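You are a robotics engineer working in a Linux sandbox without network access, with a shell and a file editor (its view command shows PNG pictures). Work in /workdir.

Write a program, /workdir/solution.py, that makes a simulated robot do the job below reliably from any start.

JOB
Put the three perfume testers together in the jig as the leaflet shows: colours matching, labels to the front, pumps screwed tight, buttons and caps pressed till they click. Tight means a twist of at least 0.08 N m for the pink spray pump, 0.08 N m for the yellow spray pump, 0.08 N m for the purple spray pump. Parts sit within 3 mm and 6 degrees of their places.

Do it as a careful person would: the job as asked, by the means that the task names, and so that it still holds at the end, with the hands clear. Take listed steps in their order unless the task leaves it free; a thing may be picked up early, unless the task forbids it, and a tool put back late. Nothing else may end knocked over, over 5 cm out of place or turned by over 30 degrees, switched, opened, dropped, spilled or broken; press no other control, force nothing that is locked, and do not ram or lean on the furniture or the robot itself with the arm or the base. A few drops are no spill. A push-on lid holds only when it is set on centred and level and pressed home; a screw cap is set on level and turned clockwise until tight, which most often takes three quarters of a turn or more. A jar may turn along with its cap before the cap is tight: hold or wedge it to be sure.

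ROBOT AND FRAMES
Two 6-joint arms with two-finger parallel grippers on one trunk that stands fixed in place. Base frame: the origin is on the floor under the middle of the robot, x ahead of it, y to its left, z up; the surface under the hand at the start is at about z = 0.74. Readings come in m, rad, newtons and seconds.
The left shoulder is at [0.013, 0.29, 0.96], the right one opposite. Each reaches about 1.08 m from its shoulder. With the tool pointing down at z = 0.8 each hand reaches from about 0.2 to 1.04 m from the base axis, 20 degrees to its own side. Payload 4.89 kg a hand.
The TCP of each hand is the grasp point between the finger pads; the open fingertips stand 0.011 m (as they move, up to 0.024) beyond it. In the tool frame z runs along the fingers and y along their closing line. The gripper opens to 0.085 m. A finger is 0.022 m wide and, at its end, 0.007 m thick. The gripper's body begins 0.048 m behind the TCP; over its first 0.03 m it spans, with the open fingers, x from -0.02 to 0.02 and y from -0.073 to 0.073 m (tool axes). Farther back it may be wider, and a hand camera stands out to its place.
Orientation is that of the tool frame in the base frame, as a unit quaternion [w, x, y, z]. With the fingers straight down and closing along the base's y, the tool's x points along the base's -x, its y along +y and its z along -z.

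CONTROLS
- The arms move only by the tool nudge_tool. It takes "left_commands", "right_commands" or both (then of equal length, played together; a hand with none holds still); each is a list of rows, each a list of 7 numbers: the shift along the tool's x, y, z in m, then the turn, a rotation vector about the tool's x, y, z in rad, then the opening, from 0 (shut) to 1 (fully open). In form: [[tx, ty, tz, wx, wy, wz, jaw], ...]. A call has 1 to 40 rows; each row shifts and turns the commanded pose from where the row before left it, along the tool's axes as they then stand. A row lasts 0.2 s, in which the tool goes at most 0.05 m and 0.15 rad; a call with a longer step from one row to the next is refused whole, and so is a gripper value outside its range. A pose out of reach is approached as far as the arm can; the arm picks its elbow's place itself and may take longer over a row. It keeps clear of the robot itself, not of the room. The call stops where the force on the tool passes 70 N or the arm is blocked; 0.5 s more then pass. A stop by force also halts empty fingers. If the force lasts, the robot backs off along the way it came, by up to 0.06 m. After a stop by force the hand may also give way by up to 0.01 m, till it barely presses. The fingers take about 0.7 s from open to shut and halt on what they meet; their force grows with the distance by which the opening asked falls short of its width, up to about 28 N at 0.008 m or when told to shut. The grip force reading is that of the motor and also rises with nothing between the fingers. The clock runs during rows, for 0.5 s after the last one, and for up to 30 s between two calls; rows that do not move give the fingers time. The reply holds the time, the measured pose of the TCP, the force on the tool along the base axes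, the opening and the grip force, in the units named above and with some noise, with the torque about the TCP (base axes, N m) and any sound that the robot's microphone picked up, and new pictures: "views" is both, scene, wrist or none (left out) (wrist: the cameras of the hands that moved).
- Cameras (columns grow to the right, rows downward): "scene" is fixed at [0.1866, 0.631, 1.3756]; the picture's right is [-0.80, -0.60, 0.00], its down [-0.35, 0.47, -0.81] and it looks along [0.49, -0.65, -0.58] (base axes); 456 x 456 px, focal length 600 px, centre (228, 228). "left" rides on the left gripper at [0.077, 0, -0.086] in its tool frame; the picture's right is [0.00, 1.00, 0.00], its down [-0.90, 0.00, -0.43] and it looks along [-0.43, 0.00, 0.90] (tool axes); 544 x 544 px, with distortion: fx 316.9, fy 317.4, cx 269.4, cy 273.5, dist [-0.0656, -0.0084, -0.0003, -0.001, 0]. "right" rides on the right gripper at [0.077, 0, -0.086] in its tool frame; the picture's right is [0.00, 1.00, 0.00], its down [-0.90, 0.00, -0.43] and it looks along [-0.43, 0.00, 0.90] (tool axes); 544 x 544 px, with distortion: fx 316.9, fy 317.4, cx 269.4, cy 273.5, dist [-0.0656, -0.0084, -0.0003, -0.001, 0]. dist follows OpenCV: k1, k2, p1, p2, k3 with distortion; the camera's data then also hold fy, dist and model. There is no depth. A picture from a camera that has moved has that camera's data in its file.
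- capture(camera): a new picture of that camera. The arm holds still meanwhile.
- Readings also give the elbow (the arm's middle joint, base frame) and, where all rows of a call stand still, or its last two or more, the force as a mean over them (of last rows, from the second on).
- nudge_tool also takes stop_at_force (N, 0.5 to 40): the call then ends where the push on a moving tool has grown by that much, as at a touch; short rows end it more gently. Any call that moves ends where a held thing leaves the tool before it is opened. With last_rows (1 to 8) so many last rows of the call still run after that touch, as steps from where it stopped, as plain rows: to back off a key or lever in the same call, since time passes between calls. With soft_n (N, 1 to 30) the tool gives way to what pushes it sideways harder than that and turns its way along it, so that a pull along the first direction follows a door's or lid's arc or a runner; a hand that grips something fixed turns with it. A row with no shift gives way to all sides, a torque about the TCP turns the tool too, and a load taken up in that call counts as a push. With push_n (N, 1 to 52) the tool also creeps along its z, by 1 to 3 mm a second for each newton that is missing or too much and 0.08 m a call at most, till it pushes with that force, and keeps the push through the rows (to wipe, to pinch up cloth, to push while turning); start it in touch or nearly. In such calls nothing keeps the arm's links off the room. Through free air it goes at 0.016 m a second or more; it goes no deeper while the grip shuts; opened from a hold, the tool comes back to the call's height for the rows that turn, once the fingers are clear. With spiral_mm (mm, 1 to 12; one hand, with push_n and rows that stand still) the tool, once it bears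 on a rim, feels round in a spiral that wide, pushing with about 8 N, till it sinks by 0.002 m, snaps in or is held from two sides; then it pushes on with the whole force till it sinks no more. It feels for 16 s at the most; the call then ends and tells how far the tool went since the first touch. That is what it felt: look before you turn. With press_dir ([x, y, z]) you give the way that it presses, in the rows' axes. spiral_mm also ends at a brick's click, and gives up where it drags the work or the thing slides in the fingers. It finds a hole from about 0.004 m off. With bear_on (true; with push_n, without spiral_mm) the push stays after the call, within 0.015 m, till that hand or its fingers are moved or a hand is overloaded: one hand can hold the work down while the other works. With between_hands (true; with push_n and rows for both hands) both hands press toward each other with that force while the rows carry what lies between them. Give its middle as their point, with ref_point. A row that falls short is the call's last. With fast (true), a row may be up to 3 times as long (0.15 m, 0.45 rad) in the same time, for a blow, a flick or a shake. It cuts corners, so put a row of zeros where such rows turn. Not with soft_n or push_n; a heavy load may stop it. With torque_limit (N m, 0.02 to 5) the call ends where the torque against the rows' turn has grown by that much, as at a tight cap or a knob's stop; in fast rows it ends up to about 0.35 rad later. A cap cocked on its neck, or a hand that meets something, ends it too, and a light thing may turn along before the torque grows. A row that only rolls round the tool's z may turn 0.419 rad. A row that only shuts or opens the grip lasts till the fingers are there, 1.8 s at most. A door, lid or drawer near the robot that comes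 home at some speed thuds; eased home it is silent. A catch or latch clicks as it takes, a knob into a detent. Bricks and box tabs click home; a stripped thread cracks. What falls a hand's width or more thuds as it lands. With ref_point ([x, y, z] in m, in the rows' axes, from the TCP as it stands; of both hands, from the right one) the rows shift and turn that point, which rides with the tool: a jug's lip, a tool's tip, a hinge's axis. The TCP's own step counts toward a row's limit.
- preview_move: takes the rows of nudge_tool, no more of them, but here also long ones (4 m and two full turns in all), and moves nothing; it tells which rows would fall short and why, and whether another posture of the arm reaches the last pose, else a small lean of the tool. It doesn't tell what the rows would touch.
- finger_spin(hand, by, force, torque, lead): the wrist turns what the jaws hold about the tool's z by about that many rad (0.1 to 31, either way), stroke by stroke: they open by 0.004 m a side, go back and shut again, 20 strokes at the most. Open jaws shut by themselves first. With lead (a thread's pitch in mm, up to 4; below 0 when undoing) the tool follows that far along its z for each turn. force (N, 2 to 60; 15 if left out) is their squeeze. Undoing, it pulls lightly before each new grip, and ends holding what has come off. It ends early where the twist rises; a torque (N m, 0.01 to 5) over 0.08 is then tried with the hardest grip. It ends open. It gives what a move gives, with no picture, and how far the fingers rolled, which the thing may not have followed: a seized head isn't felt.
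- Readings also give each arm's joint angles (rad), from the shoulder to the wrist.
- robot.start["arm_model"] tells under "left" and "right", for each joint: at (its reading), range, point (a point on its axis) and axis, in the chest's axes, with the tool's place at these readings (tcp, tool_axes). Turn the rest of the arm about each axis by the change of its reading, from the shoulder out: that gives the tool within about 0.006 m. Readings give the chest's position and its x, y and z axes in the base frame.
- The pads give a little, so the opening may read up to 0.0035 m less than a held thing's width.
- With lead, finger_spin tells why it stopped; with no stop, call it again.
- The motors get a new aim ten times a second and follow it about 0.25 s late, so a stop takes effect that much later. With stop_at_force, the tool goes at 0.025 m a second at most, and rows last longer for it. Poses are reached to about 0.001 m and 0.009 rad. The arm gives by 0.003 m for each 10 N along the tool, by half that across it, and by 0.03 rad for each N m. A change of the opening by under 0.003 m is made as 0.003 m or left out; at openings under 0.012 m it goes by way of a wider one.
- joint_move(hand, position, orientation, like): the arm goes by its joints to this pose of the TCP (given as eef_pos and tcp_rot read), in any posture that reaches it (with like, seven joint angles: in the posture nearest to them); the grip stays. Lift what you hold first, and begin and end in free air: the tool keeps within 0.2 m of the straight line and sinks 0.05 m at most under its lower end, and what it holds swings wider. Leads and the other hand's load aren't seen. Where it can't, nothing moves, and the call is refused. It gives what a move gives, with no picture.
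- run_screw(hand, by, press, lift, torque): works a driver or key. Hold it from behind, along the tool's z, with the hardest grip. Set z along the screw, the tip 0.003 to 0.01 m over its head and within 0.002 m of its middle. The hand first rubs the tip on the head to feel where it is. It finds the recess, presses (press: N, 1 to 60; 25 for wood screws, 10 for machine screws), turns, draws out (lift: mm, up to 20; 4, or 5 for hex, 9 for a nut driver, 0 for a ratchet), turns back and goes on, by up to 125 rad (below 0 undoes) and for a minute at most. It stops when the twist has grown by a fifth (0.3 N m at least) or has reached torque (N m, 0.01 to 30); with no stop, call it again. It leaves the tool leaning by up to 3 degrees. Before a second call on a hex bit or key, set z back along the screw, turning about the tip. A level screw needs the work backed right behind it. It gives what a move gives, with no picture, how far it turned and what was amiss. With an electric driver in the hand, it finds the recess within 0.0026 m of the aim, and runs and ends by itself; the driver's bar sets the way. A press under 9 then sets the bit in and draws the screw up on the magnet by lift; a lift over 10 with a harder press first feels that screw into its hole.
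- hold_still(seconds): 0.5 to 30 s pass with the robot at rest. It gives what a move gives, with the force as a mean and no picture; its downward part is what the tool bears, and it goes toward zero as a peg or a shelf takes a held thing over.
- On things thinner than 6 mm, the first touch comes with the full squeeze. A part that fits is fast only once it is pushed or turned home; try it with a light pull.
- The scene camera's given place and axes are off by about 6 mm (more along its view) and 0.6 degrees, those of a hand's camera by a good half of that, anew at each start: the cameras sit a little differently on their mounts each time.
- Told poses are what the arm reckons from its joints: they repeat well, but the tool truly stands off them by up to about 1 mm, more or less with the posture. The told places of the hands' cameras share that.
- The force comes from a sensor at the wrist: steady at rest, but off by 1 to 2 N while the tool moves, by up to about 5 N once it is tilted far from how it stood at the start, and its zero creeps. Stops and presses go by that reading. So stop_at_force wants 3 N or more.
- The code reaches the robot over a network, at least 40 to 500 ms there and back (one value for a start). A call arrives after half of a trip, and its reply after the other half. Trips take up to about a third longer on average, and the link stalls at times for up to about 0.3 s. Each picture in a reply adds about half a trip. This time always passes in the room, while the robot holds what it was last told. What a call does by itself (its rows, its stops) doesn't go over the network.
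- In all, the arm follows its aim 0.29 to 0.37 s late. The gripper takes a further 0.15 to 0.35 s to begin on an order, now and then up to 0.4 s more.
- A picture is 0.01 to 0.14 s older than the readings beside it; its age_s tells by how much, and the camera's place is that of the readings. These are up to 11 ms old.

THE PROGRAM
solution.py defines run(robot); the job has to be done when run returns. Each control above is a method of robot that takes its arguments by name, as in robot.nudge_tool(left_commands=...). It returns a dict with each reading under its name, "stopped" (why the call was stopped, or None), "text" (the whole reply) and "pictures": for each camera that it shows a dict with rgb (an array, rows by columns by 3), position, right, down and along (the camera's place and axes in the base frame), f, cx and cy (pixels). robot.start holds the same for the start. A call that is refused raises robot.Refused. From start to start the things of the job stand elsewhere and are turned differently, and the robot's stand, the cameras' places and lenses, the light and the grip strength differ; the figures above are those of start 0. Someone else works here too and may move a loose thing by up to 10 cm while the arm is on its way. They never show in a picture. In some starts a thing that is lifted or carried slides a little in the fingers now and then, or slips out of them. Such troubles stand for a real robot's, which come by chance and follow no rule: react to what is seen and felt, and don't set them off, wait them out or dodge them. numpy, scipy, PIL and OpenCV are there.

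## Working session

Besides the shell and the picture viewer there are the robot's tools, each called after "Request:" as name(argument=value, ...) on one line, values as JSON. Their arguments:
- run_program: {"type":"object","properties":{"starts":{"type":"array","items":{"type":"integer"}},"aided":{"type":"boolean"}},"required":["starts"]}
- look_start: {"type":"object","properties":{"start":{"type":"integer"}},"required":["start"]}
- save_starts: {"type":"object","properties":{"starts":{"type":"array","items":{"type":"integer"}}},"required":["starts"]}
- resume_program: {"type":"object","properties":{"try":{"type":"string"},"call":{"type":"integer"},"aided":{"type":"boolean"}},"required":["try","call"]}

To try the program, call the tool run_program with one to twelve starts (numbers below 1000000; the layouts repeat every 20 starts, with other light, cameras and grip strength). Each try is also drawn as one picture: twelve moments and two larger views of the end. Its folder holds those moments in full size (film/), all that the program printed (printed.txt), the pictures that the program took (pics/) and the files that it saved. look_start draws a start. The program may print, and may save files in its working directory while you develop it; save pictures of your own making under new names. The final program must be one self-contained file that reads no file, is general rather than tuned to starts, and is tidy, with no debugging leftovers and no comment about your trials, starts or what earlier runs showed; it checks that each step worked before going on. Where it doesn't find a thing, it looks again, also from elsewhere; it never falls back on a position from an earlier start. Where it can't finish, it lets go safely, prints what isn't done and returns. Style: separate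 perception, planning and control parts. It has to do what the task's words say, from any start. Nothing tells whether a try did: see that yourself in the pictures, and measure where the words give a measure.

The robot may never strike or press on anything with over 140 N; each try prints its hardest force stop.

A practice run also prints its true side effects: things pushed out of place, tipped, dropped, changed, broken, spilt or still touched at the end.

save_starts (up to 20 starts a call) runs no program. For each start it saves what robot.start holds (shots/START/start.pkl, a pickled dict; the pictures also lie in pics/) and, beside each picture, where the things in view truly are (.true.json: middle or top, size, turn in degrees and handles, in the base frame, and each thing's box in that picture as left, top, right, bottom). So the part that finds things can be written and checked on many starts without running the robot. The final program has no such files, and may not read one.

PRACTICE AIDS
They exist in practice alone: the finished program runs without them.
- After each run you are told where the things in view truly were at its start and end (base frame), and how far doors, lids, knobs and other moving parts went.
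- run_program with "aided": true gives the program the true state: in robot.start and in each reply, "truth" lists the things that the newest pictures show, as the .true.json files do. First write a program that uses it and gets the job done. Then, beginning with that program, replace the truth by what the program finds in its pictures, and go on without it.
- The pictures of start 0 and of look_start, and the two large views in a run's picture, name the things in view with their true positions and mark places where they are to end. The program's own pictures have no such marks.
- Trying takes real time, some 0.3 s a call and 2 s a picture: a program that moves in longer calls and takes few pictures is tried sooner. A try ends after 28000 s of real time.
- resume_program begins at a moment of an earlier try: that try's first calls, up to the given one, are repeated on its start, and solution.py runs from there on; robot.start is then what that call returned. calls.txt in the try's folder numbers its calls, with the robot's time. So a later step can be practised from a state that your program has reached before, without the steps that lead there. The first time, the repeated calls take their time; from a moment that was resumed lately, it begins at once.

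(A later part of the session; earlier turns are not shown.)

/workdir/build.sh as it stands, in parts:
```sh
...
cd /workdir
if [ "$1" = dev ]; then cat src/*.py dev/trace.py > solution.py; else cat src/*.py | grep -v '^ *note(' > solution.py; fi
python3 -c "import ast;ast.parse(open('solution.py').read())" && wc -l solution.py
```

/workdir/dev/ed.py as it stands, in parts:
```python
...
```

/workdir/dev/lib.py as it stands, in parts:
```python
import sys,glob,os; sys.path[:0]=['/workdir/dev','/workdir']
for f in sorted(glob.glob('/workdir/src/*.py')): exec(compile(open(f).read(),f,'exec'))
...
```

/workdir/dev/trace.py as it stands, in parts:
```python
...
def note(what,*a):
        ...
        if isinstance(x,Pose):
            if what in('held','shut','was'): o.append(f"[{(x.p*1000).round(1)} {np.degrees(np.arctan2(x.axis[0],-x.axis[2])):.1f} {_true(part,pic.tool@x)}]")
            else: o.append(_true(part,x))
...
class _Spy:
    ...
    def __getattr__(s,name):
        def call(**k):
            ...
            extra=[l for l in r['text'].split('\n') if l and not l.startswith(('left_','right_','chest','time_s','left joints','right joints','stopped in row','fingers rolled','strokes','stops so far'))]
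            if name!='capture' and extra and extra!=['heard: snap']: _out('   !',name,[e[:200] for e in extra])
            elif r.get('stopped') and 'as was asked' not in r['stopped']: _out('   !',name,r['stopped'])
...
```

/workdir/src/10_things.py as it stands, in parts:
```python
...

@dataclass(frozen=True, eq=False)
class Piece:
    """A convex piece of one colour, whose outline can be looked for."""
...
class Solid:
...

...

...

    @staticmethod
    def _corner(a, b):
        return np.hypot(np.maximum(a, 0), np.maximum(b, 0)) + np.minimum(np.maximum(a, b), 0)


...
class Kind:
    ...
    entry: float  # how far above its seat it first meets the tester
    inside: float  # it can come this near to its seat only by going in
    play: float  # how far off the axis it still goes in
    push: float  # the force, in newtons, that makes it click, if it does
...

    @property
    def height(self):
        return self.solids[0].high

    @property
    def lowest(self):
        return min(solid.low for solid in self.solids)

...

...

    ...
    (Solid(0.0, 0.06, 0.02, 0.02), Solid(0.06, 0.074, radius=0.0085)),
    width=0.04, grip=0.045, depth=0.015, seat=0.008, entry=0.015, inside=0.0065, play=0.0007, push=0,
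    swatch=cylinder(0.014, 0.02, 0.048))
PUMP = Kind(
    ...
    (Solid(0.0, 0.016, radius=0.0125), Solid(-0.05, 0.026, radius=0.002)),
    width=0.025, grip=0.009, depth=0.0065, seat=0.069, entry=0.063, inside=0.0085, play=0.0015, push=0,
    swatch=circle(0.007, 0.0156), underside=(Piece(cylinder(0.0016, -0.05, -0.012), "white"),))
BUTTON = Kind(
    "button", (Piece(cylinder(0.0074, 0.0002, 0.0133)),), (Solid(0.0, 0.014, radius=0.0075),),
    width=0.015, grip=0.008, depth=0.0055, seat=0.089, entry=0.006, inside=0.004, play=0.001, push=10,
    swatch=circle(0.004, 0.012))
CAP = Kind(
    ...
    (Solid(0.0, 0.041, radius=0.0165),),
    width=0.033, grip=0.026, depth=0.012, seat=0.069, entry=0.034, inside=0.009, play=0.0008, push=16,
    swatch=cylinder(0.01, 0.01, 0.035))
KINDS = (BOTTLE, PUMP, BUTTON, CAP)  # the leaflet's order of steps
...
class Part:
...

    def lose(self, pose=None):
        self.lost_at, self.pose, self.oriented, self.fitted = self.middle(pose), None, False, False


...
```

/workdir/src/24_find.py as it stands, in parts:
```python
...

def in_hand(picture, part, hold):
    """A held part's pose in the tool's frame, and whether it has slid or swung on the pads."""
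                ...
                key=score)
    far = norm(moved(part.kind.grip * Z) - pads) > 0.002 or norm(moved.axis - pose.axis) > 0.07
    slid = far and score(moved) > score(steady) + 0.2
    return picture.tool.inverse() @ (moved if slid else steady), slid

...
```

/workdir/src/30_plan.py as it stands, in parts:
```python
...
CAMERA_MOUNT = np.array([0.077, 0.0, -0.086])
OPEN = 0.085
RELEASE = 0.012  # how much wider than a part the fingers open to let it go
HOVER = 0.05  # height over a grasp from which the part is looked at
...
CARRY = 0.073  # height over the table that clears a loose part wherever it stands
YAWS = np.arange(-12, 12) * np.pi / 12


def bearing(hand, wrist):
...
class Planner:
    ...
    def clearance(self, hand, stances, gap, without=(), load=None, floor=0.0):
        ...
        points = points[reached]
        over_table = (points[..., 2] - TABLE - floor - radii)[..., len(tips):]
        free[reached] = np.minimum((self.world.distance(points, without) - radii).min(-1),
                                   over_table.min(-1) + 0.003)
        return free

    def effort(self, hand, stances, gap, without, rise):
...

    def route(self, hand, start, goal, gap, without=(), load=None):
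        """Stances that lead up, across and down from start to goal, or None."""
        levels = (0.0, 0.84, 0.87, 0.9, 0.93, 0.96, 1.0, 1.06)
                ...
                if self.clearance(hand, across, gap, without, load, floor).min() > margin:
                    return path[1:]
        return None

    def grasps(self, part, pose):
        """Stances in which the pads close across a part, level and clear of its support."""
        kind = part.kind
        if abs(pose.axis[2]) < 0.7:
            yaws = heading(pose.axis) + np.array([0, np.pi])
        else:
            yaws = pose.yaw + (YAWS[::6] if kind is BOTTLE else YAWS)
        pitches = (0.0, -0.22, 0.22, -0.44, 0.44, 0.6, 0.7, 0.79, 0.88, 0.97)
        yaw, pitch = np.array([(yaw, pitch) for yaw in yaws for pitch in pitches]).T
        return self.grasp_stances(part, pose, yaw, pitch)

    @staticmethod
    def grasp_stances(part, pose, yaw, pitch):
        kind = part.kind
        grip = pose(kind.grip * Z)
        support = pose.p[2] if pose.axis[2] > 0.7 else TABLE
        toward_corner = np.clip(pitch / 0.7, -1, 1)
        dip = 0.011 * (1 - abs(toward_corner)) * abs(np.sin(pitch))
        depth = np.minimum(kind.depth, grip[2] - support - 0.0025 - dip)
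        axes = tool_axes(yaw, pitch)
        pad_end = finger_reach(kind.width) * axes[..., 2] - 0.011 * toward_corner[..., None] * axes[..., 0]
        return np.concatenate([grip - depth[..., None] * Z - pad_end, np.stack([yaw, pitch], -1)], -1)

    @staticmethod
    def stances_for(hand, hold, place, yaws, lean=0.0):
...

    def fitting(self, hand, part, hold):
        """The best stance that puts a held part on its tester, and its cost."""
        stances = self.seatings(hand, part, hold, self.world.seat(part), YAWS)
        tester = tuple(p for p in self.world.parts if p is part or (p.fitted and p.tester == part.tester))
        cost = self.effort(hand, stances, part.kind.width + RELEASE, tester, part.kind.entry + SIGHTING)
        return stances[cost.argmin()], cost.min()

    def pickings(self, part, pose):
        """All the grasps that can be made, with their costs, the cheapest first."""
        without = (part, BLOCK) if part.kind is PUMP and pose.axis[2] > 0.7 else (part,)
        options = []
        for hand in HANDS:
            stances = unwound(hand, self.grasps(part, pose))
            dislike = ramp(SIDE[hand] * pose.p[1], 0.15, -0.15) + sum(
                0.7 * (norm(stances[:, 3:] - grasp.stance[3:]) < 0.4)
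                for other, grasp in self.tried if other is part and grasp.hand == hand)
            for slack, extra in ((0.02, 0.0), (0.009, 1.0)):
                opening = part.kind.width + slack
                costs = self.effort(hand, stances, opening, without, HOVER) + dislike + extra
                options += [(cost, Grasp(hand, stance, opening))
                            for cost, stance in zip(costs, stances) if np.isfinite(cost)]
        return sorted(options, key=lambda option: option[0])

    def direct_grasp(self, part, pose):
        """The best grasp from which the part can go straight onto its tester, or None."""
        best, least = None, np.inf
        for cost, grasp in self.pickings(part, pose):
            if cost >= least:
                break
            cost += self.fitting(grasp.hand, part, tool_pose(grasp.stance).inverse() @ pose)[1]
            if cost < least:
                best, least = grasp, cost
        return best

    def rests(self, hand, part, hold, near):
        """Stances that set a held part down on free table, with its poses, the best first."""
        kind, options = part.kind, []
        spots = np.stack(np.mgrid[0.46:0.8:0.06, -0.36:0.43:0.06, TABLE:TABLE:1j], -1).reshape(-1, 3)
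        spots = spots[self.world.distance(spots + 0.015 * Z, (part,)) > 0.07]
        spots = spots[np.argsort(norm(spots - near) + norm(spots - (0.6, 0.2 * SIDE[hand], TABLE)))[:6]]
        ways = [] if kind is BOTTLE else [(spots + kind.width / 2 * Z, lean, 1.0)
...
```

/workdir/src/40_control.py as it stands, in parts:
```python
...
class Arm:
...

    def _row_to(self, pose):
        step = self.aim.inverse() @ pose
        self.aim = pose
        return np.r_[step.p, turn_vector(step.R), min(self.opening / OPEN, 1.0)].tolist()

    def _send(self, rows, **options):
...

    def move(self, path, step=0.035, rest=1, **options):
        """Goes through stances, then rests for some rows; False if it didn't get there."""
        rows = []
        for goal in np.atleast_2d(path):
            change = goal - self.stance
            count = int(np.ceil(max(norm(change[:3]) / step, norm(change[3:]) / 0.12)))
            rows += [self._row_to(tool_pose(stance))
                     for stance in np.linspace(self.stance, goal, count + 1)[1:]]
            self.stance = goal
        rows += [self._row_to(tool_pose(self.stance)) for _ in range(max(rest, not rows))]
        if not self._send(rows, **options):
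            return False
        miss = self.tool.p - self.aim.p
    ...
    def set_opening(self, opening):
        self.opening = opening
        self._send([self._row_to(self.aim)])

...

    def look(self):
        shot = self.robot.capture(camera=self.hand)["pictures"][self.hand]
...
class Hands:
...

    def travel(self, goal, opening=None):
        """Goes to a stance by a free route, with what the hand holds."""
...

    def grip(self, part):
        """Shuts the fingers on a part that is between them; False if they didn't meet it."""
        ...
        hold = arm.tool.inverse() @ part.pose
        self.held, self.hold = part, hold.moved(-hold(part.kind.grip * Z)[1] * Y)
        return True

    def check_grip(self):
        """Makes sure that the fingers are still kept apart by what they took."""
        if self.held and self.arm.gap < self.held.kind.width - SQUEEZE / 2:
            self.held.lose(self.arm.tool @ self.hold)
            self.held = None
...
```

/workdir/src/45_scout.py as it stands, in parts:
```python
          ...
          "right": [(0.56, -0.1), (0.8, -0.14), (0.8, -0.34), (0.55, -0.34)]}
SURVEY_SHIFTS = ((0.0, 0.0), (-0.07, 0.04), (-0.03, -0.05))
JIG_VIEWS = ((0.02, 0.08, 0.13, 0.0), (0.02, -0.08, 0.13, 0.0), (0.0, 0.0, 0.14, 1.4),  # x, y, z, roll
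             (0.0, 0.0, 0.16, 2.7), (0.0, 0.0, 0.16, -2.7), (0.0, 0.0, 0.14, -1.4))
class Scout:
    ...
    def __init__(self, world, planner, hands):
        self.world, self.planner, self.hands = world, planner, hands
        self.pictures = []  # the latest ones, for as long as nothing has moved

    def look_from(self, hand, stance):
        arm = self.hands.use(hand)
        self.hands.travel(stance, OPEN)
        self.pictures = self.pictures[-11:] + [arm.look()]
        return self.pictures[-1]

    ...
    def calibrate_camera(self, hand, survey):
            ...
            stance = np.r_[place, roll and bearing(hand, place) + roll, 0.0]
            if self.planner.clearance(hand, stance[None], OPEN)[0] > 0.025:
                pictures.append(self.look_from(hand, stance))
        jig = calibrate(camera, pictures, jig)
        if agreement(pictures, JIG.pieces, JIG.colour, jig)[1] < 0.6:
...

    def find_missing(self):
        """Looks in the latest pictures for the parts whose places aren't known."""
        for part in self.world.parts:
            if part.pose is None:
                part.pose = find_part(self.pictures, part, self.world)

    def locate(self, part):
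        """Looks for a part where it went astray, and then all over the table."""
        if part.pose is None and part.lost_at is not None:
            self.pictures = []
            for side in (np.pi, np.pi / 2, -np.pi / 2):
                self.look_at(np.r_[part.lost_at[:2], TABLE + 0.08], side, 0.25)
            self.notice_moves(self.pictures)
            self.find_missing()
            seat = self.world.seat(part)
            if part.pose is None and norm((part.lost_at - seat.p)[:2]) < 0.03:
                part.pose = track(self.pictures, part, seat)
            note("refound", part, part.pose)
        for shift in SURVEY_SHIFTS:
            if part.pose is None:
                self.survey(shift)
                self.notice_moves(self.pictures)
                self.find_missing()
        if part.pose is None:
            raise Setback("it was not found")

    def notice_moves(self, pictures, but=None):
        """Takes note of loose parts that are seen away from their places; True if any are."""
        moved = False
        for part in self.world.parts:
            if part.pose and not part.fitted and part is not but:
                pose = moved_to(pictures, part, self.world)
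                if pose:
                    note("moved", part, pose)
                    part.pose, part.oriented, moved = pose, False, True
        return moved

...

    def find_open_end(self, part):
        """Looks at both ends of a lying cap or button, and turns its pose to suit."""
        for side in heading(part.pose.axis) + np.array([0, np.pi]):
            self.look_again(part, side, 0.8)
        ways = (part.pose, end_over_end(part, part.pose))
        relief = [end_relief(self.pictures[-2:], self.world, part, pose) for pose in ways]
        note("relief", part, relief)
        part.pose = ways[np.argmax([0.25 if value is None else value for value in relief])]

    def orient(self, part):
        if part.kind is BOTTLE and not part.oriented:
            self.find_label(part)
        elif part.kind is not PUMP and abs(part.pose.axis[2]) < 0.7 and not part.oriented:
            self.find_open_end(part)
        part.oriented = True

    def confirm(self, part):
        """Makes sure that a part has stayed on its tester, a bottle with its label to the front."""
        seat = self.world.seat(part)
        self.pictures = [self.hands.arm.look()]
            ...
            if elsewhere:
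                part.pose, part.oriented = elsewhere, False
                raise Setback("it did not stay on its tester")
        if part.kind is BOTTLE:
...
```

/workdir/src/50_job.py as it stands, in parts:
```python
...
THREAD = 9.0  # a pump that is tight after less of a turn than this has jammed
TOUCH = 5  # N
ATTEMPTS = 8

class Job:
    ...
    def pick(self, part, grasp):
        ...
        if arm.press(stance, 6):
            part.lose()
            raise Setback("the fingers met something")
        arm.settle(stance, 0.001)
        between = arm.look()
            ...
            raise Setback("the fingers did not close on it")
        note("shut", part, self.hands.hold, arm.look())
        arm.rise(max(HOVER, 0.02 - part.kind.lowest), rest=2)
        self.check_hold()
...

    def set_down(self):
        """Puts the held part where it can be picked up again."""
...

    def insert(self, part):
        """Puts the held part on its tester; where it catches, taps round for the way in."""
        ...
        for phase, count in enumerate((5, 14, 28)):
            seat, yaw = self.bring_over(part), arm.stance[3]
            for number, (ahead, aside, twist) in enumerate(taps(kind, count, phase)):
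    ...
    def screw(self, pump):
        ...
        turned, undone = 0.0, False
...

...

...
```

```bash
cd /workdir && cp -r src src_old_012b && cat > /tmp/e1.py <<'EOF'
import sys; sys.path.insert(0,'/workdir/dev')
from ed import sub
# ---- things
sub('src/10_things.py','''    inside: float  # it can come this near to its seat only by going in
''','''    lead_in: float  # from this far above its seat, a slope guides it in
    inside: float  # it can come this near to its seat only by going in
''')
sub('src/10_things.py','''    width=0.04, grip=0.045, depth=0.015, seat=0.008, entry=0.015, inside=0.0065, play=0.0007, push=0,
    swatch=cylinder(0.014, 0.02, 0.048))''','''    width=0.04, grip=0.045, depth=0.015, swatch=cylinder(0.014, 0.02, 0.048),
    seat=0.008, entry=0.018, lead_in=0.016, inside=0.005, play=0.0007, push=0)''')
sub('src/10_things.py','''    width=0.025, grip=0.009, depth=0.0065, seat=0.069, entry=0.063, inside=0.0085, play=0.0015, push=0,
    swatch=circle(0.007, 0.0156), underside=(Piece(cylinder(0.0016, -0.05, -0.012), "white"),))''','''    width=0.025, grip=0.009, depth=0.0065, swatch=circle(0.007, 0.0156),
    seat=0.069, entry=0.063, lead_in=0.0, inside=0.0085, play=0.0015, push=0,
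    underside=(Piece(cylinder(0.0016, -0.05, -0.012), "white"),))''')
sub('src/10_things.py','''    width=0.015, grip=0.008, depth=0.0055, seat=0.089, entry=0.006, inside=0.004, play=0.001, push=10,
    swatch=circle(0.004, 0.012))''','''    width=0.015, grip=0.008, depth=0.0055, swatch=circle(0.004, 0.012),
    seat=0.089, entry=0.006, lead_in=0.0, inside=0.004, play=0.001, push=10)''')
sub('src/10_things.py','''    width=0.033, grip=0.026, depth=0.012, seat=0.069, entry=0.034, inside=0.009, play=0.0008, push=16,
    swatch=cylinder(0.01, 0.01, 0.035))''','''    width=0.033, grip=0.026, depth=0.012, swatch=cylinder(0.01, 0.01, 0.035),
    seat=0.069, entry=0.034, lead_in=0.0152, inside=0.009, play=0.0008, push=16)''')
sub('src/10_things.py','''    def lose(self, pose=None):
''','''    @property
    def disturbed(self):
        return self.lost_at is not None

    def lose(self, pose=None):
        """Gives up its pose; it is to be looked for anew, near there."""
''')
# ---- find
sub('src/24_find.py','''def in_hand(picture, part, hold):''','''def as_gripped(picture, part, hold):
    """A part's pose in the tool's frame once the fingers have shut, which may drag it along."""
    pose = picture.tool @ hold
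    freedom = motions([0.001 * picture.tool.R[:, 1], 0.002 * pose.axis])
    pose = fit([picture], part.kind.shown(pose), part.tones, pose, freedom, (6, 3, 2))
    return picture.tool.inverse() @ pose


def in_hand(picture, part, hold):''')
sub('src/24_find.py','''    far = norm(moved(part.kind.grip * Z) - pads) > 0.002 or norm(moved.axis - pose.axis) > 0.07
    slid = far and score(moved) > score(steady) + 0.2
''','''    slid = score(moved) > 0.45 and score(steady) < 0.57 * score(moved)
''')
# ---- plan
sub('src/30_plan.py','''OPEN = 0.085
''','''PARKED_ARM = Solid(1.0, 1.6, 0.32, 0.15)  # the room that it takes up, about this middle:
PARKED_MIDDLE = {hand: np.array([0.21, 0.53 * SIDE[hand], 0.0]) for hand in HANDS}
OTHER = {"left": "right", "right": "left"}
PAD = 0.022  # a finger's width
OPEN = 0.085
''')
sub('src/30_plan.py','''        over_table = (points[..., 2] - TABLE - floor - radii)[..., len(tips):]
        free[reached] = np.minimum((self.world.distance(points, without) - radii).min(-1),
                                   over_table.min(-1) + 0.003)
''','''        over_table = (points[..., 2] - TABLE - floor - radii)[..., len(tips):]
        nearest = np.minimum(self.world.distance(points, without),
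                             PARKED_ARM.distance(points - PARKED_MIDDLE[OTHER[hand]]))
        free[reached] = np.minimum((nearest - radii).min(-1), over_table.min(-1) + 0.003)
''')
sub('src/30_plan.py','''    def route(self, hand, start, goal, gap, without=(), load=None):
        """Stances that lead up, across and down from start to goal, or None."""''','''    def routes(self, hand, start, goal, gap, without=(), load=None):
        """Rows of stances that lead up, across and down from start to goal, the best first."""''')
sub('src/30_plan.py','''                    return path[1:]
        return None
''','''                    yield path[1:]
''')
s=open('/workdir/src/30_plan.py').read()
a=s.index('    def grasps(self, part, pose):'); b=s.index('    @staticmethod\n    def stances_for')
s=s[:a]+'''    def grasps(self, part, pose):
        """Stances in which the pads close level across a part, by pitch and by yaw."""
        if pose.lies:
            yaws = heading(pose.axis) + np.array([0, np.pi])
        else:
            yaws = pose.yaw + (YAWS[::6] if part.kind is BOTTLE else YAWS)
        return self.grasp_stances(part, pose, *np.meshgrid(yaws, PITCHES))

    @staticmethod
    def grasp_stances(part, pose, yaw, pitch):
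        """Stances that put the pads' ends, or their leading corners, deep round a part."""
        kind = part.kind
        corner = PAD / 2 * np.clip(pitch / 0.7, -1, 1)
        along, depth = np.full(np.shape(pitch), kind.grip), kind.depth
        if pose.lies:  # when it is stood up, the pads' other corners mustn't reach far below it
            along, depth = np.maximum(along, 2 * abs(corner) * np.cos(pitch) - 0.003), 0.012
        grip = pose(along[..., None] * Z)
        dip = (PAD / 2 - abs(corner)) * abs(np.sin(pitch))
        depth = np.minimum(depth, grip[..., 2] - kind.support(pose) - 0.0025 - dip)
        axes = tool_axes(yaw, pitch)
        pad_end = finger_reach(kind.width) * axes[..., 2] - corner[..., None] * axes[..., 0]
        return np.concatenate([grip - depth[..., None] * Z - pad_end, np.stack([yaw, pitch], -1)], -1)

'''+s[b:]
a=s.index('    def fitting(self'); b=s.index('    def look(self')
s=s[:a]+'''    def fitting(self, hand, part, hold):
        """The cost and stance of the best way to put a held part on its tester."""
        stances = self.seatings(hand, part, hold, self.world.seat(part), YAWS)
        tester = [p for p in self.world.parts if p is part or (p.fitted and p.tester == part.tester)]
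        cost = self.effort(hand, stances, part.kind.width + RELEASE, tester, part.kind.entry + SIGHTING)
        return cost.min(), stances[cost.argmin()]

    def dislike(self, part, hand, stances):
        """What speaks against grasps: the other hand's side, and earlier attempts like them."""
        cost = ramp(SIDE[hand] * stances[..., 1], 0.15, -0.15)
        for other, grasp in self.tried:
            if other is part and grasp.hand == hand:
                apart = stances - grasp.stance
                cost += (norm(apart[..., 3:]) < 0.4) * (0.7 + (norm(apart[..., :3]) < 0.03))
        return cost

    def pickings(self, part, pose):
        """The best grasp for each way to hold a part, with its cost, the cheapest first."""
        on_block = part.kind.support(pose) > TABLE + BLOCK_HEIGHT / 2
        without = (part, BLOCK) if on_block else (part,)
        openings, options = part.kind.width + np.array([0.02, 0.009]), []
        for hand in HANDS:
            stances = unwound(hand, self.grasps(part, pose))
            if part.kind is BOTTLE or pose.lies:  # here each yaw gives another hold
                stances = stances.reshape(-1, 1, 5)
            costs = np.stack([self.effort(hand, stances, opening, without, HOVER) + narrow
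                              for narrow, opening in enumerate(openings)], -1)
            for alike, cost in zip(stances, costs + self.dislike(part, hand, stances)[..., None]):
                yaw, narrow = np.unravel_index(cost.argmin(), cost.shape)
                options.append((cost.min(), Grasp(hand, alike[yaw], openings[narrow])))
        return cheapest_first(options)

    def best_grasp(self, part, pose, onward, limit=np.inf):
        """The cost and grasp of the cheapest way to pick a part up and go onward with it."""
        best = None
        for cost, grasp in self.pickings(part, pose):
            if cost >= limit:
                break
            cost += onward(grasp.hand, part, tool_pose(grasp.stance).inverse() @ pose)[0]
            if cost < limit:
                limit, best = cost, grasp
        return limit, best

    def direct_grasp(self, part, pose):
        """The cost and grasp of taking a part straight to its tester."""
        if part.kind is BOTTLE and not pose.stands:  # its label is read when it stands
            return np.inf, None
        return self.best_grasp(part, pose, self.fitting)

    def rests(self, hand, part, hold):
        """Costs and stances of setting a held part down: the best for each way up and yaw."""
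        kind, near, options = part.kind, part.pose.p, []
        spots = np.stack(np.mgrid[0.46:0.8:0.06, -0.36:0.43:0.06, TABLE:TABLE:1j], -1).reshape(-1, 3)
        spots = spots[self.world.distance(spots + 0.015 * Z, (part,)) > 0.07]
        spots = spots[np.argsort(norm(spots - near) + norm(spots - (0.6, 0.2 * SIDE[hand], TABLE)))[:6]]
        ways = []  # places for its origin, its lean from upright, and what that costs
        if kind is not PUMP:
            ways.append((spots, 0.0, 0.0))
        elif part.pose.stands:
            ways.append(([near], 0.0, 0.0))  # a pump stands only in the hole that it came from
        if kind is not BOTTLE or part.pose.lies:
            ways += [(spots + kind.width / 2 * Z, lean, 1.0) for lean in (-np.pi / 2, np.pi / 2)]
        if kind in (BUTTON, CAP):
            ways.append((spots + kind.height * Z, np.pi, 3.0))
        for places, lean, extra in ways:
            stances = np.stack([self.stances_for(hand, hold, p, YAWS[::2], lean) for p in places], 1)
            pitch = stances[..., 4]
            tips = finger_reach(kind.width) * np.cos(pitch) + PAD / 2 * abs(np.sin(pitch))
            stances[..., 2] = np.maximum(stances[..., 2], TABLE + 0.002 + tips)
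            costs = self.effort(hand, stances, kind.width + RELEASE, (part,), HOVER)
            costs += extra + norm(stances[..., :3] - near)
            options += [(cost.min(), alike[cost.argmin()]) for alike, cost in zip(stances, costs)]
        return cheapest_first(options)

    def way_station(self, hand, part, hold):
        """The cost and stance of setting a held part down, if possible where it can go on from."""
        rests = self.rests(hand, part, hold)
        for cost, stance in rests[:12]:
            onward, grasp = self.direct_grasp(part, tool_pose(stance) @ hold)
            if grasp:
                return cost + onward, stance
        return (rests[0][0] + 15, rests[0][1]) if rests else (np.inf, None)

    def grasp(self, part):
        """A grasp that takes a part to its tester, or else to a better place on the table."""
        cost, direct = self.direct_grasp(part, part.pose)
        _, detour = self.best_grasp(part, part.pose, self.way_station, cost - 2)
        return replace(detour, direct=False) if detour else direct

    def adjusted(self, grasp, part):
        """The stance of the same grasp, on the part as it has now been seen."""
        yaw = grasp.stance[3]
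        if part.pose.lies:
            yaw += wrap(heading(part.pose.axis) - yaw, np.pi)
        elif part.kind is BOTTLE:
            yaw += wrap(part.pose.yaw - yaw, np.pi / 2)
        return self.grasp_stances(part, part.pose, yaw, grasp.stance[4])

'''+s[b:]
s=s.replace('''YAWS = np.arange(-12, 12) * np.pi / 12
''','''YAWS = np.arange(-12, 12) * np.pi / 12
PITCHES = (0.0, -0.22, 0.22, -0.44, 0.44, 0.6, 0.7, 0.79, 0.88, 0.97)
''')
s=s.replace('''@dataclass
class Grasp:''','''def cheapest_first(options):
    """Those of the pairs of a cost and an option that can be had, in order."""
    return sorted((pair for pair in options if np.isfinite(pair[0])), key=lambda pair: pair[0])


@dataclass
class Grasp:''')
open('/workdir/src/30_plan.py','w').write(s)
# ---- control
sub('src/40_control.py','''    def _row_to(self, pose):
        step = self.aim.inverse() @ pose
        self.aim = pose
        return np.r_[step.p, turn_vector(step.R), min(self.opening / OPEN, 1.0)].tolist()
''','''    def _poses(self, path, step, swing):
        """Poses along a path of stances, no farther apart than a step and a swing."""
        stances, poses = np.vstack([self.stance, path]), []
        for start, goal in zip(stances, stances[1:]):
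            count = np.ceil(max(norm((goal - start)[:3]) / step, norm((goal - start)[3:]) / swing))
            poses += map(tool_pose, np.linspace(start, goal, int(count) + 1)[1:])
        return poses

    def _rows(self, poses):
        steps = [last.inverse() @ pose for last, pose in zip([self.aim] + poses, poses)]
        return [[*step.p.tolist(), *turn_vector(step.R).tolist(), min(float(self.opening) / OPEN, 1.0)]
                for step in steps]
''')
sub('src/40_control.py','''    def move(self, path, step=0.035, rest=1, **options):
        """Goes through stances, then rests for some rows; False if it didn't get there."""
        rows = []
        for goal in np.atleast_2d(path):
            change = goal - self.stance
            count = int(np.ceil(max(norm(change[:3]) / step, norm(change[3:]) / 0.12)))
            rows += [self._row_to(tool_pose(stance))
                     for stance in np.linspace(self.stance, goal, count + 1)[1:]]
            self.stance = goal
        rows += [self._row_to(tool_pose(self.stance)) for _ in range(max(rest, not rows))]
        if not self._send(rows, **options):
''','''    def can_follow(self, path):
        rows = self._rows(self._poses(path, 0.1, 0.4) or [self.aim])
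        return "fall short" not in self.robot.preview_move(**{f"{self.hand}_commands": rows})["text"]

    def move(self, path, step=0.035, rest=1, **options):
        """Goes through stances, then rests for some rows; False if it didn't get there."""
        poses, self.stance = self._poses(path, step, 0.12), np.atleast_2d(path)[-1]
        poses += [tool_pose(self.stance)] * max(rest, not poses)
        rows, self.aim = self._rows(poses), poses[-1]
        if not self._send(rows, **options):
''')
sub('src/40_control.py','self._send([self._row_to(self.aim)])','self._send(self._rows([self.aim]))')
s=open('/workdir/src/40_control.py').read()
a=s.index('    def travel(self'); b=s.index('    def grip(self')
s=s[:a]+'''    def try_travel(self, goal, opening=None):
        """Goes to a stance by a free route, with what the hand holds; False if there is none."""
        arm, without, load, rest = self.arm, (), None, 2
        if self.held:
            without = (self.held,)
            load = self.hold(np.concatenate([solid.corners() for solid in self.held.kind.solids]))
        routes = self.planner.routes(arm.hand, arm.stance, goal, max(arm.gap, opening or 0), without, load)
        path = next(filter(arm.can_follow, islice(routes, 30)), None)
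        if path is None:
            return False
        if opening is not None and abs(opening - arm.opening) > 0.001:
            if path[0][2] > arm.stance[2]:
                arm.go(path[0], rest=0)
            arm.opening, rest = opening, 3
        arm.go(path, rest=rest)
        return True

    def travel(self, goal, opening=None):
        if not self.try_travel(goal, opening):
            raise Setback(f"there is no free way for the {self.arm.hand} arm")

'''+s[b:]
s=s.replace('''        self.held, self.hold = part, hold.moved(-hold(part.kind.grip * Z)[1] * Y)
        return True
''','''        hold = hold.moved(-hold(part.kind.grip * Z)[1] * Y)
        self.held, self.hold = part, as_gripped(arm.look(), part, hold)
        return True
''')
s=s.replace('''        if self.held and self.arm.gap < self.held.kind.width - SQUEEZE / 2:
''','''        felt = "left the tool" in str(self.arm.reply["stopped"])
        if self.held and (felt or self.arm.gap < self.held.kind.width - SQUEEZE / 2):
''')
open('/workdir/src/40_control.py','w').write(s)
# ---- scout
sub('src/45_scout.py','SURVEY_SHIFTS = ((0.0, 0.0), (-0.07, 0.04), (-0.03, -0.05))','SURVEY_SHIFTS = ((0.0, 0.0, 0.0), (-0.15, -0.03, 0.0), (-0.05, 0.04, 2.0))  # ahead, outward, yaw')
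sub('src/45_scout.py','''        arm = self.hands.use(hand)
        self.hands.travel(stance, OPEN)
        self.pictures = self.pictures[-11:] + [arm.look()]
''','''        """A picture from a stance, or None if the hand has no way there."""
        arm = self.hands.use(hand)
        if not self.hands.try_travel(stance, OPEN):
            return None
        self.pictures = self.pictures[-11:] + [arm.look()]
''')
sub('src/45_scout.py','''        self.pictures = []
        for hand in HANDS:
            for x, y in SURVEY[hand]:
                self.look_from(hand, np.array([x + shift[0], y + shift[1], SAFE_HEIGHT, 0.0, 0.0]))
''','''        self.pictures = []
        for hand in HANDS:
            ahead, aside, yaw = np.multiply(shift, (1, SIDE[hand], SIDE[hand]))
            for x, y in SURVEY[hand]:
                self.look_from(hand, np.array([x + ahead, y + aside, SAFE_HEIGHT, yaw, 0.0]))
''')
sub('src/45_scout.py','''            if self.planner.clearance(hand, stance[None], OPEN)[0] > 0.025:
                pictures.append(self.look_from(hand, stance))
''','''            if self.planner.clearance(hand, stance[None], OPEN)[0] > 0.025 and self.look_from(hand, stance):
                pictures.append(self.pictures[-1])
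''')
s=open('/workdir/src/45_scout.py').read()
a=s.index('    def find_missing(self'); b=s.index('    def notice_moves(self')
s=s[:a]+'''    def find_missing(self):
        """Looks in the latest pictures for the parts whose places aren't known."""
        for part in self.world.parts:
            if part.pose is None:
                part.pose = find_part(self.pictures, part, self.world, part.disturbed)

    def look_round(self, part):
        """Looks closely from three sides at the place where a part was last known to be."""
        self.pictures = []
        for side in (np.pi, np.pi / 2, -np.pi / 2):
            self.look_at(np.r_[part.lost_at[:2], TABLE + 0.08], side, 0.25)
        self.notice_moves(self.pictures)
        self.find_missing()
        seat = self.world.seat(part)
        if part.pose is None and norm((part.lost_at - seat.p)[:2]) < 0.03:
            part.pose = track(self.pictures, part, seat)
        note("refound", part, part.pose)

    def locate(self, part):
        """Looks for a part where it went astray, then all over the table, then where it shows."""
        if part.pose is None and part.disturbed:
            self.look_round(part)
        for shift in SURVEY_SHIFTS:
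            if part.pose is None:
                self.survey(shift)
                self.notice_moves(self.pictures)
                self.find_missing()
        if part.pose and part.disturbed and norm((part.middle() - part.lost_at)[:2]) > 0.05:
            part.lose()
            self.look_round(part)
        if part.pose is None:
            raise Setback("it was not found")

'''+s[b:]
s=s.replace('''                    part.pose, part.oriented, moved = pose, False, True
''','''                    part.lose()
                    part.pose, moved = pose, True
''')
a=s.index('    def find_open_end(self'); b=s.index('    def confirm(self')
s=s[:a]+'''    def find_open_end(self, part):
        """Looks at the ends of a cap or button, and turns its pose to suit."""
        sides = heading(part.pose.axis) + np.array([0, np.pi]) if part.pose.lies else [np.pi]
        for side in sides:
            self.look_again(part, side, 0.8 if part.pose.lies else 0.25)
        ways = (part.pose, end_over_end(part, part.pose))
        relief = [end_relief(self.pictures[-len(sides):], self.world, part, pose) for pose in ways]
        note("relief", part, relief)
        part.pose = ways[np.argmax([HOLLOW if value is None else value for value in relief])]
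        part.oriented = True

    def orient(self, part):
        """Finds out what a part's outline doesn't tell: where its label is, or which end is open."""
        if part.kind is BOTTLE and not part.oriented and part.pose.stands:
            self.find_label(part)
        if part.kind in (BUTTON, CAP) and not part.oriented and (part.pose.lies or part.disturbed):
            self.find_open_end(part)

'''+s[b:]
s=s.replace('''                part.pose, part.oriented = elsewhere, False
                raise''','''                part.lose(elsewhere)
                raise''')
s=s.replace('''JIG_VIEWS =''','''HOLLOW = 0.33  # an end with more relief than this is open
JIG_VIEWS =''')
open('/workdir/src/45_scout.py','w').write(s)
# ---- job
sub('src/50_job.py','''TOUCH = 5  # N
ATTEMPTS = 8''','''TOUCH, GUIDE = 5, 14  # N: to feel a contact, and to slide down a lead-in
ATTEMPTS = 10''')
sub('src/50_job.py','''        note("shut", part, self.hands.hold, arm.look())
''','''        note("shut", part, self.hands.hold)
''')
s=open('/workdir/src/50_job.py').read()
a=s.index('    def set_down(self'); b=s.index('    def insert(self')
s=s[:a]+'''    def carry(self, choose, height):
        """Brings the held part over a stance chosen to suit its hold; gives that and a picture."""
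        hands = self.hands
        for _ in range(4):
            cost, stance = choose(hands.arm.hand, hands.held, hands.hold)
            if not np.isfinite(cost):
                raise Setback("it can't be placed as it is held")
            hands.travel(raised(stance, height))
            picture, slid = self.check_hold()
            if not slid:
                return stance, picture
        raise Setback("it doesn't stay put in the fingers")

    def let_go(self, stance):
        """Lowers the held part toward a stance until it touches, and leaves it there."""
        hands, arm, part = self.hands, self.hands.arm, self.hands.held
        arm.press(stance, 3)
        hands.release(arm.tool @ hands.hold)
        part.lose()
        arm.rise(HOVER)

    def set_down(self):
        """Puts the held part where it can be picked up again."""
        height = max(0.03, 0.015 - self.hands.held.kind.lowest)
        stance, _ = self.carry(self.planner.way_station, height)
        self.hands.arm.settle(raised(stance, height), 0.0006)
        self.let_go(raised(stance, -0.001))

    def lower(self, part, stance):
        """Lowers the held part until it touches, and presses it home if it goes in there."""
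        arm, kind = self.hands.arm, part.kind

        def press(force):
            arm.press(raised(stance, -0.008 if force == TOUCH else -0.012), force)
            self.hands.check_grip()
            note("touch" if force == TOUCH else "push", part, arm.tool.p[2] - stance[2], arm.clicked)
            return arm.tool.p[2] - stance[2]

        height = press(TOUCH)
        if kind.inside < height < kind.lead_in:
            height = press(GUIDE)
        if height > kind.inside or not kind.push:
            return height <= kind.inside
        for force in (kind.push, 1.5 * kind.push):
            if not arm.clicked:
                press(force)
        return arm.clicked

'''+s[b:]
s=s.replace('''            seat, yaw = self.bring_over(part), arm.stance[3]
''','''            _, picture = self.carry(self.planner.fitting, kind.entry + SIGHTING)
            seat, yaw = seat_seen(picture, part, self.world), arm.stance[3]
            note("sight", part, seat.p - self.world.seat(part).p)
''')
s=s.replace('''        arm.settle(self.planner.grasp_stances(pump, loose, np.array(arm.stance[3]), np.array(0.0)), 0.0008)
''','''        stance = self.planner.grasp_stances(pump, loose, arm.stance[3], np.array(0.0))
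        if abs(arm.stance[4]) > 0.1:
            arm.go([raised(arm.stance, 0.025), raised(stance, 0.025)], step=0.015)
        arm.settle(stance, 0.0008)
''')
a=s.index('    def empty_hand(self'); b=s.index('    def fit_part(self')
s=s[:a]+'''    def empty_hand(self):
        """After a setback: puts down what is still held; if need be, right where the hand is."""
        hands = self.hands
        for way in (self.set_down, self.set_down, lambda: self.let_go(raised(hands.arm.stance, -0.3))):
            try:
                hands.check_grip()
                if hands.held:
                    way()
            except Setback as setback:
                print(f"  {setback}")

'''+s[b:]
open('/workdir/src/50_job.py','w').write(s)
sub('dev/trace.py',"if what in('held','shut','was'): o.append(f\"[{(x.p*1000).round(1)} {np.degrees(np.arctan2(x.axis[0],-x.axis[2])):.1f} {_true(part,pic.tool@x)}]\")","if what in('held','shut','was'): o.append(f\"[{(x.p*1000).round(1)} {np.degrees(np.arctan2(x.axis[0],-x.axis[2])):.1f} {_true(part,(pic or _S['job'].hands.arm).tool@x)}]\")")
sub('dev/trace.py',"if name!='capture' and extra and extra!=['heard: snap']","if name!='capture' and extra and extra not in(['heard: snap'],['every row is in reach'])")
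EOF
python3 /tmp/e1.py && ./build.sh dev && cat src/50_job.py | sed -n 40,135p
```

```text
1748 solution.py
            part.lose()
            raise Setback("the fingers did not close on it")
        note("shut", part, self.hands.hold)
        arm.rise(max(HOVER, 0.02 - part.kind.lowest), rest=2)
        self.check_hold()

    def check_hold(self):
        """Looks at the held part; gives the picture, and whether the part has slid."""
        hands = self.hands
        hands.check_grip()
        picture = hands.arm.look()
        note("was", hands.held, hands.hold, picture)
        hands.hold, slid = in_hand(picture, hands.held, hands.hold)
        note("held", hands.held, hands.hold, slid, picture)
        return picture, slid

    def carry(self, choose, height):
        """Brings the held part over a stance chosen to suit its hold; gives that and a picture."""
        hands = self.hands
        for _ in range(4):
            cost, stance = choose(hands.arm.hand, hands.held, hands.hold)
            if not np.isfinite(cost):
                raise Setback("it can't be placed as it is held")
            hands.travel(raised(stance, height))
            picture, slid = self.check_hold()
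            if not slid:
                return stance, picture
        raise Setback("it doesn't stay put in the fingers")

    def let_go(self, stance):
        """Lowers the held part toward a stance until it touches, and leaves it there."""
        hands, arm, part = self.hands, self.hands.arm, self.hands.held
        arm.press(stance, 3)
        hands.release(arm.tool @ hands.hold)
        part.lose()
        arm.rise(HOVER)

    def set_down(self):
        """Puts the held part where it can be picked up again."""
        height = max(0.03, 0.015 - self.hands.held.kind.lowest)
        stance, _ = self.carry(self.planner.way_station, height)
        self.hands.arm.settle(raised(stance, height), 0.0006)
        self.let_go(raised(stance, -0.001))

    def lower(self, part, stance):
        """Lowers the held part until it touches, and presses it home if it goes in there."""
        arm, kind = self.hands.arm, part.kind

        def press(force):
            arm.press(raised(stance, -0.008 if force == TOUCH else -0.012), force)
            self.hands.check_grip()
            note("touch" if force == TOUCH else "push", part, arm.tool.p[2] - stance[2], arm.clicked)
            return arm.tool.p[2] - stance[2]

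        height = press(TOUCH)
        if kind.inside < height < kind.lead_in:
            height = press(GUIDE)
        if height > kind.inside or not kind.push:
            return height <= kind.inside
        for force in (kind.push, 1.5 * kind.push):
            if not arm.clicked:
                press(force)
        return arm.clicked

    def insert(self, part):
        """Puts the held part on its tester; where it catches, taps round for the way in."""
        hands, arm, kind = self.hands, self.hands.arm, part.kind
        arm.clicked = False
        for phase, count in enumerate((5, 14, 28)):
            _, picture = self.carry(self.planner.fitting, kind.entry + SIGHTING)
            seat, yaw = seat_seen(picture, part, self.world), arm.stance[3]
            note("sight", part, seat.p - self.world.seat(part).p)
            for number, (ahead, aside, twist) in enumerate(taps(kind, count, phase)):
                aim = seat.moved(turn(yaw * Z) @ (ahead, aside, 0.0), twist * Z)
                stance = self.planner.seatings(arm.hand, part, hands.hold, aim, yaw)[0]
                if number == 0:
                    arm.settle(raised(stance, kind.entry + 0.005), 0.0005)
                else:
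                    clear = raised(arm.stance, 0.005)
                    arm.go([clear, raised(stance, clear[2] - stance[2])])
                if self.lower(part, stance):
                    return hands.release(seat)
        raise Setback("it would not go in")

    def screw(self, pump):
        """Turns a pump that sits on its bottle's neck until it is tight."""
        arm, loose = self.hands.arm, pump.pose.moved(0.004 * Z)
        stance = self.planner.grasp_stances(pump, loose, arm.stance[3], np.array(0.0))
        if abs(arm.stance[4]) > 0.1:
            arm.go([raised(arm.stance, 0.025), raised(stance, 0.025)], step=0.015)
        arm.settle(stance, 0.0008)
        turned, undone = 0.0, False
        for _ in range(5):
            rolled, tight = arm.spin(20, force=20, torque=TIGHT, lead=2)
            note("spin", pump, rolled, tight)
            turned += rolled
```

```bash
cd /workdir && cat > /tmp/e2.py <<'EOF'
import sys; sys.path.insert(0,'/workdir/dev')
from ed import sub
sub('src/10_things.py','lead_in=0.016, inside=0.005,','lead_in=0.016, inside=0.0065,')
sub('src/50_job.py','raised(stance, -0.008 if force == TOUCH else -0.012)','raised(stance, -0.012)')
sub('src/50_job.py','''                    clear = raised(arm.stance, 0.005)
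                    arm.go([clear, raised(stance, clear[2] - stance[2])])
''','''                    clear = max(arm.stance[2] - stance[2], kind.lead_in, kind.inside) + 0.004
                    arm.go([raised(arm.stance, stance[2] + clear - arm.stance[2]), raised(stance, clear)])
''')
EOF
python3 /tmp/e2.py; cat > dev/t_chain.py <<'EOF'
exec(open('dev/lib.py').read())
import time,collections
from t_slides import true_of, mid
rng=np.random.default_rng(int(sys.argv[1])); C=collections.defaultdict(list)
def chain(W,part):
    pl=Planner(W); out=[]; t0=time.time()
    for i in range(5):
        g=pl.grasp(part)
        if g is None: return out+['NONE'],time.time()-t0
        pl.tried.append((part,g)); hold=tool_pose(g.stance).inverse()@part.pose
        out.append(f'{g.hand[0]}{g.stance[4]:.2f}')
        if g.direct: return out,time.time()-t0
        c,st=pl.way_station(g.hand,part,hold); p=tool_pose(st)@hold
        part.pose=p.moved((TABLE-part.kind.support(p))*Z) if not(part.kind is PUMP and p.stands) else p
    return out+['LOOP'],time.time()-t0
for run in sys.argv[2:]:
    T=Trace(run); W=T.world(); sv=[T.pic(n) for n in T.shots[:8]]; TT=[t for P in sv for t in P.truth]
    for p in W.parts:
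        p.pose=find_part(sv,p,W,False)
        if p.pose is None: print(run,p,'NOT FOUND'); continue
        c=p.pose(mid(p.kind)); t=true_of(p.kind,p.colour,TT,c)
        if norm(c-t['centre'])>0.004: print(run,p,'ERR',(c-t['centre']).round(4))
    for part in W.parts:
        if part.pose:
            home=part.pose; o,dt=chain(W,part); C[part.kind.name,'home'].append((len(o),dt))
            if len(o)>1: print(run,part,'home',home.p.round(2),o,round(dt,1))
            for k in range(2):
                ways=ways_to_rest(part.kind,True); ways=[w for w in ways if w.lies and w.p[2]<0.78]
                w=ways[rng.integers(len(ways))]; name='lying'
                if part.kind in(CAP,BUTTON) and k: w=end_over_end(part,upright(0,0,TABLE)); name='inverted'
                w=w.moved(0*Z,rng.uniform(0,6.28)*Z)
                for _ in range(99):
                    part.pose=w.moved(np.r_[home.p[:2]+rng.normal(0,0.07,2),0]); pts=part.pose(np.concatenate([s.corners() for s in part.kind.solids]))
                    if W.has_room(part,part.pose) and W.distance(pts,(part,)).min()>0.003: break
                at=part.pose; d=W.distance(pts,(part,)).min(); o,dt=chain(W,part); C[part.kind.name,name].append((len(o) if o[-1] not in('NONE','LOOP') else o[-1],dt))
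                if o[-1] in('NONE','LOOP') or len(o)>3: print(run,part,name,at.p.round(2),round(heading(at.axis),1),'near',round(d,3),o,round(dt,1))
        part.pose=W.seat(part); part.fitted=True
for k,v in C.items(): print(k,dict(collections.Counter(x for x,_ in v)),'cpu max',round(max(t for _,t in v),1),'mean',round(np.mean([t for _,t in v]),1))
EOF
(timeout 550 python3 dev/t_chain.py 1 $(ls runs | grep '^012' | head -6) > v/o1.txt 2>&1 &  timeout 550 python3 dev/t_chain.py 2 $(ls runs | grep '^012' | tail -6) > v/o2.txt 2>&1; wait); cat v/o1.txt v/o2.txt
```

```text
(no output)
```

```bash
cd /workdir && timeout 200 python3 -u dev/t_chain.py 1 012_start0 2>&1 | tail -20
```

```text
012_start0 bottle of the yellow tester lying [0.78 0.04 0.76] -1.0 near 0.04 ['l0.00', 'l0.00', 'r0.00', 'l0.70', 'r0.00'] 1.6
012_start0 bottle of the yellow tester lying [0.8  0.05 0.76] 2.8 near 0.039 ['l0.00', 'l0.00', 'r0.00', 'l0.00', 'r0.00', 'LOOP'] 1.6
('bottle', 'home') {1: 3} cpu max 0.0 mean 0.0
('bottle', 'lying') {2: 4, 5: 1, 'LOOP': 1} cpu max 1.6 mean 0.9
('pump', 'home') {1: 3} cpu max 0.1 mean 0.1
('pump', 'lying') {2: 2, 1: 4} cpu max 2.5 mean 1.0
('button', 'home') {1: 3} cpu max 0.2 mean 0.2
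('button', 'lying') {1: 3} cpu max 0.6 mean 0.4
('button', 'inverted') {2: 3} cpu max 21.0 mean 17.3
('cap', 'home') {1: 3} cpu max 0.6 mean 0.5
('cap', 'lying') {1: 3} cpu max 0.9 mean 0.7
('cap', 'inverted') {2: 3} cpu max 20.0 mean 18.0
```

```bash
cd /workdir && cat > /tmp/e2.py <<'EOF'
import sys; sys.path.insert(0,'/workdir/dev')
from ed import sub
sub('src/30_plan.py','''        if part.kind is BOTTLE and not pose.stands:  # its label is read when it stands
            return np.inf, None
        return self.best_grasp(part, pose, self.fitting)
''','''        if pose.stands or pose.lies and part.kind is not BOTTLE:  # a label is read upright
            return self.best_grasp(part, pose, self.fitting)
        return np.inf, None
''')
sub('src/30_plan.py','''[(spots + kind.width / 2 * Z, lean, 1.0) for lean''','''[(spots + kind.width / 2 * Z, lean, 2.0) for lean''')
sub('src/30_plan.py','''            costs += extra + norm(stances[..., :3] - near)
''','''            pointing_away = tool_axes(stances[..., 3], pitch)[..., 0, :] @ hold.axis  # eases the next grasp
            costs += extra - pointing_away + norm(stances[..., :3] - near)
''')
EOF
python3 /tmp/e2.py; (timeout 550 python3 -u dev/t_chain.py 1 $(ls runs | grep '^012' | head -6) > v/o1.txt 2>&1 &  timeout 550 python3 -u dev/t_chain.py 2 $(ls runs | grep '^012' | tail -6) > v/o2.txt 2>&1; wait); cat v/o1.txt v/o2.txt
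```

```text
012_start1 bottle of the pink tester lying [0.83 0.2  0.76] 0.6 near 0.028 ['l0.00', 'l0.00', 'l-0.44', 'l0.00', 'r-0.44', 'LOOP'] 1.1
012_start1 bottle of the yellow tester lying [0.72 0.36 0.76] -3.1 near 0.007 ['l0.00', 'l0.00', 'l0.70', 'l0.00'] 0.6
012_start1 bottle of the yellow tester lying [0.8  0.32 0.76] -0.5 near 0.038 ['l0.00', 'l0.00', 'l0.70', 'l0.00'] 0.5
012_start1 bottle of the purple tester lying [0.93 0.29 0.76] -0.3 near 0.068 ['l-0.22', 'l0.00', 'l0.44', 'l0.70', 'l0.00'] 0.7
012_start1 pump of the pink tester lying [ 0.73 -0.33  0.75] -0.9 near 0.014 ['NONE'] 0.0
012_start1 pump of the yellow tester lying [ 0.72 -0.31  0.75] -0.9 near 0.02 ['NONE'] 0.0
012_start1 cap of the purple tester home [0.83 0.01 0.76] ['l0.00', 'l0.60'] 1.7
012_start13 bottle of the yellow tester lying [ 0.8  -0.02  0.76] -1.5 near 0.008 ['r0.00', 'l0.00', 'r0.00', 'l-0.44', 'r-0.44', 'LOOP'] 1.6
012_start13 bottle of the purple tester lying [0.74 0.19 0.76] -2.0 near 0.01 ['l0.97', 'l0.00', 'l0.70', 'l0.00'] 0.6
012_start13 pump of the pink tester lying [ 0.66 -0.15  0.75] 2.5 near 0.004 ['NONE'] 0.0
012_start14 pump of the pink tester lying [ 0.64 -0.19  0.75] -1.9 near 0.007 ['NONE'] 0.0
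012_start14 pump of the purple tester lying [ 0.75 -0.02  0.75] -1.6 near 0.021 ['NONE'] 0.0
012_start15 bottle of the yellow tester lying [0.45 0.16 0.76] -0.2 near 0.035 ['l0.00', 'r0.00', 'l-0.44', 'l0.00', 'r0.00', 'LOOP'] 2.1
012_start15 bottle of the purple tester lying [0.46 0.35 0.76] -0.7 near 0.014 ['NONE'] 0.0
012_start15 pump of the pink tester lying [0.78 0.06 0.75] -0.7 near 0.007 ['NONE'] 0.0
012_start15 pump of the pink tester lying [ 0.75 -0.07  0.75] -2.1 near 0.006 ['NONE'] 0.0
012_start15 pump of the purple tester lying [ 0.64 -0.07  0.75] 2.0 near 0.007 ['NONE'] 0.0
012_start16 pump of the purple tester lying [ 0.83 -0.08  0.75] 0.6 near 0.008 ['NONE'] 0.0
('bottle', 'home') {1: 18} cpu max 0.0 mean 0.0
('bottle', 'lying') {2: 23, 3: 5, 'LOOP': 3, 4: 3, 5: 1, 'NONE': 1} cpu max 2.1 mean 0.6
('pump', 'home') {1: 18} cpu max 0.2 mean 0.1
('pump', 'lying') {2: 13, 1: 14, 'NONE': 9} cpu max 4.1 mean 0.7
('button', 'home') {1: 18} cpu max 0.2 mean 0.2
('button', 'lying') {1: 13, 2: 5} cpu max 6.3 mean 1.4
('button', 'inverted') {3: 5, 2: 13} cpu max 5.9 mean 2.7
('cap', 'home') {1: 17, 2: 1} cpu max 1.7 mean 0.4
('cap', 'lying') {1: 17, 2: 1} cpu max 3.3 mean 0.9
('cap', 'inverted') {2: 18} cpu max 5.7 mean 1.6
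012_start18 bottle of the purple tester lying [0.72 0.13 0.76] -1.0 near 0.026 ['l0.00', 'l0.00', 'l-0.44', 'l0.00', 'r-0.44', 'LOOP'] 1.1
012_start19 bottle of the pink tester lying [0.45 0.28 0.76] 1.7 near 0.004 ['NONE'] 0.0
012_start19 bottle of the yellow tester lying [ 0.67 -0.05  0.76] -0.1 near 0.005 ['r0.00', 'r0.00', 'l0.00', 'r0.79', 'r0.00'] 1.8
012_start19 pump of the yellow tester lying [ 0.79 -0.35  0.75] -2.7 near 0.013 ['NONE'] 0.0
012_start2 bottle of the purple tester lying [0.76 0.01 0.76] -2.4 near 0.015 ['l0.00', 'l0.00', 'r0.00', 'l0.00', 'r0.00', 'LOOP'] 1.1
012_start2 button of the pink tester lying [ 0.84 -0.19  0.75] -2.8 near 0.004 ['NONE'] 0.0
012_start4 button of the yellow tester inverted [ 0.83 -0.34  0.75] 1.7 near 0.007 ['NONE'] 0.0
012_start4 cap of the pink tester lying [0.8  0.24 0.76] 0.8 near 0.015 ['NONE'] 0.0
012_start5 bottle of the yellow tester lying [0.88 0.3  0.76] 1.1 near 0.04 ['l0.00', 'l0.00', 'l-0.44', 'l0.44', 'l0.70', 'LOOP'] 0.8
012_start5 pump of the purple tester lying [ 0.85 -0.05  0.75] 1.7 near 0.009 ['NONE'] 0.0
012_start5 button of the purple tester inverted [0.75 0.01 0.75] -2.8 near 0.004 ['NONE'] 0.1
('bottle', 'home') {1: 18} cpu max 0.0 mean 0.0
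('bottle', 'lying') {2: 27, 3: 4, 'LOOP': 3, 'NONE': 1, 5: 1} cpu max 1.8 mean 0.6
('pump', 'home') {1: 18} cpu max 0.1 mean 0.1
('pump', 'lying') {2: 16, 1: 18, 'NONE': 2} cpu max 2.4 mean 0.7
('button', 'home') {1: 18} cpu max 0.2 mean 0.2
('button', 'lying') {1: 14, 2: 3, 'NONE': 1} cpu max 3.4 mean 0.8
('button', 'inverted') {2: 15, 3: 1, 'NONE': 2} cpu max 2.9 mean 1.3
('cap', 'home') {1: 18} cpu max 0.5 mean 0.2
('cap', 'lying') {2: 3, 1: 14, 'NONE': 1} cpu max 6.9 mean 1.3
('cap', 'inverted') {2: 18} cpu max 4.0 mean 1.5
```

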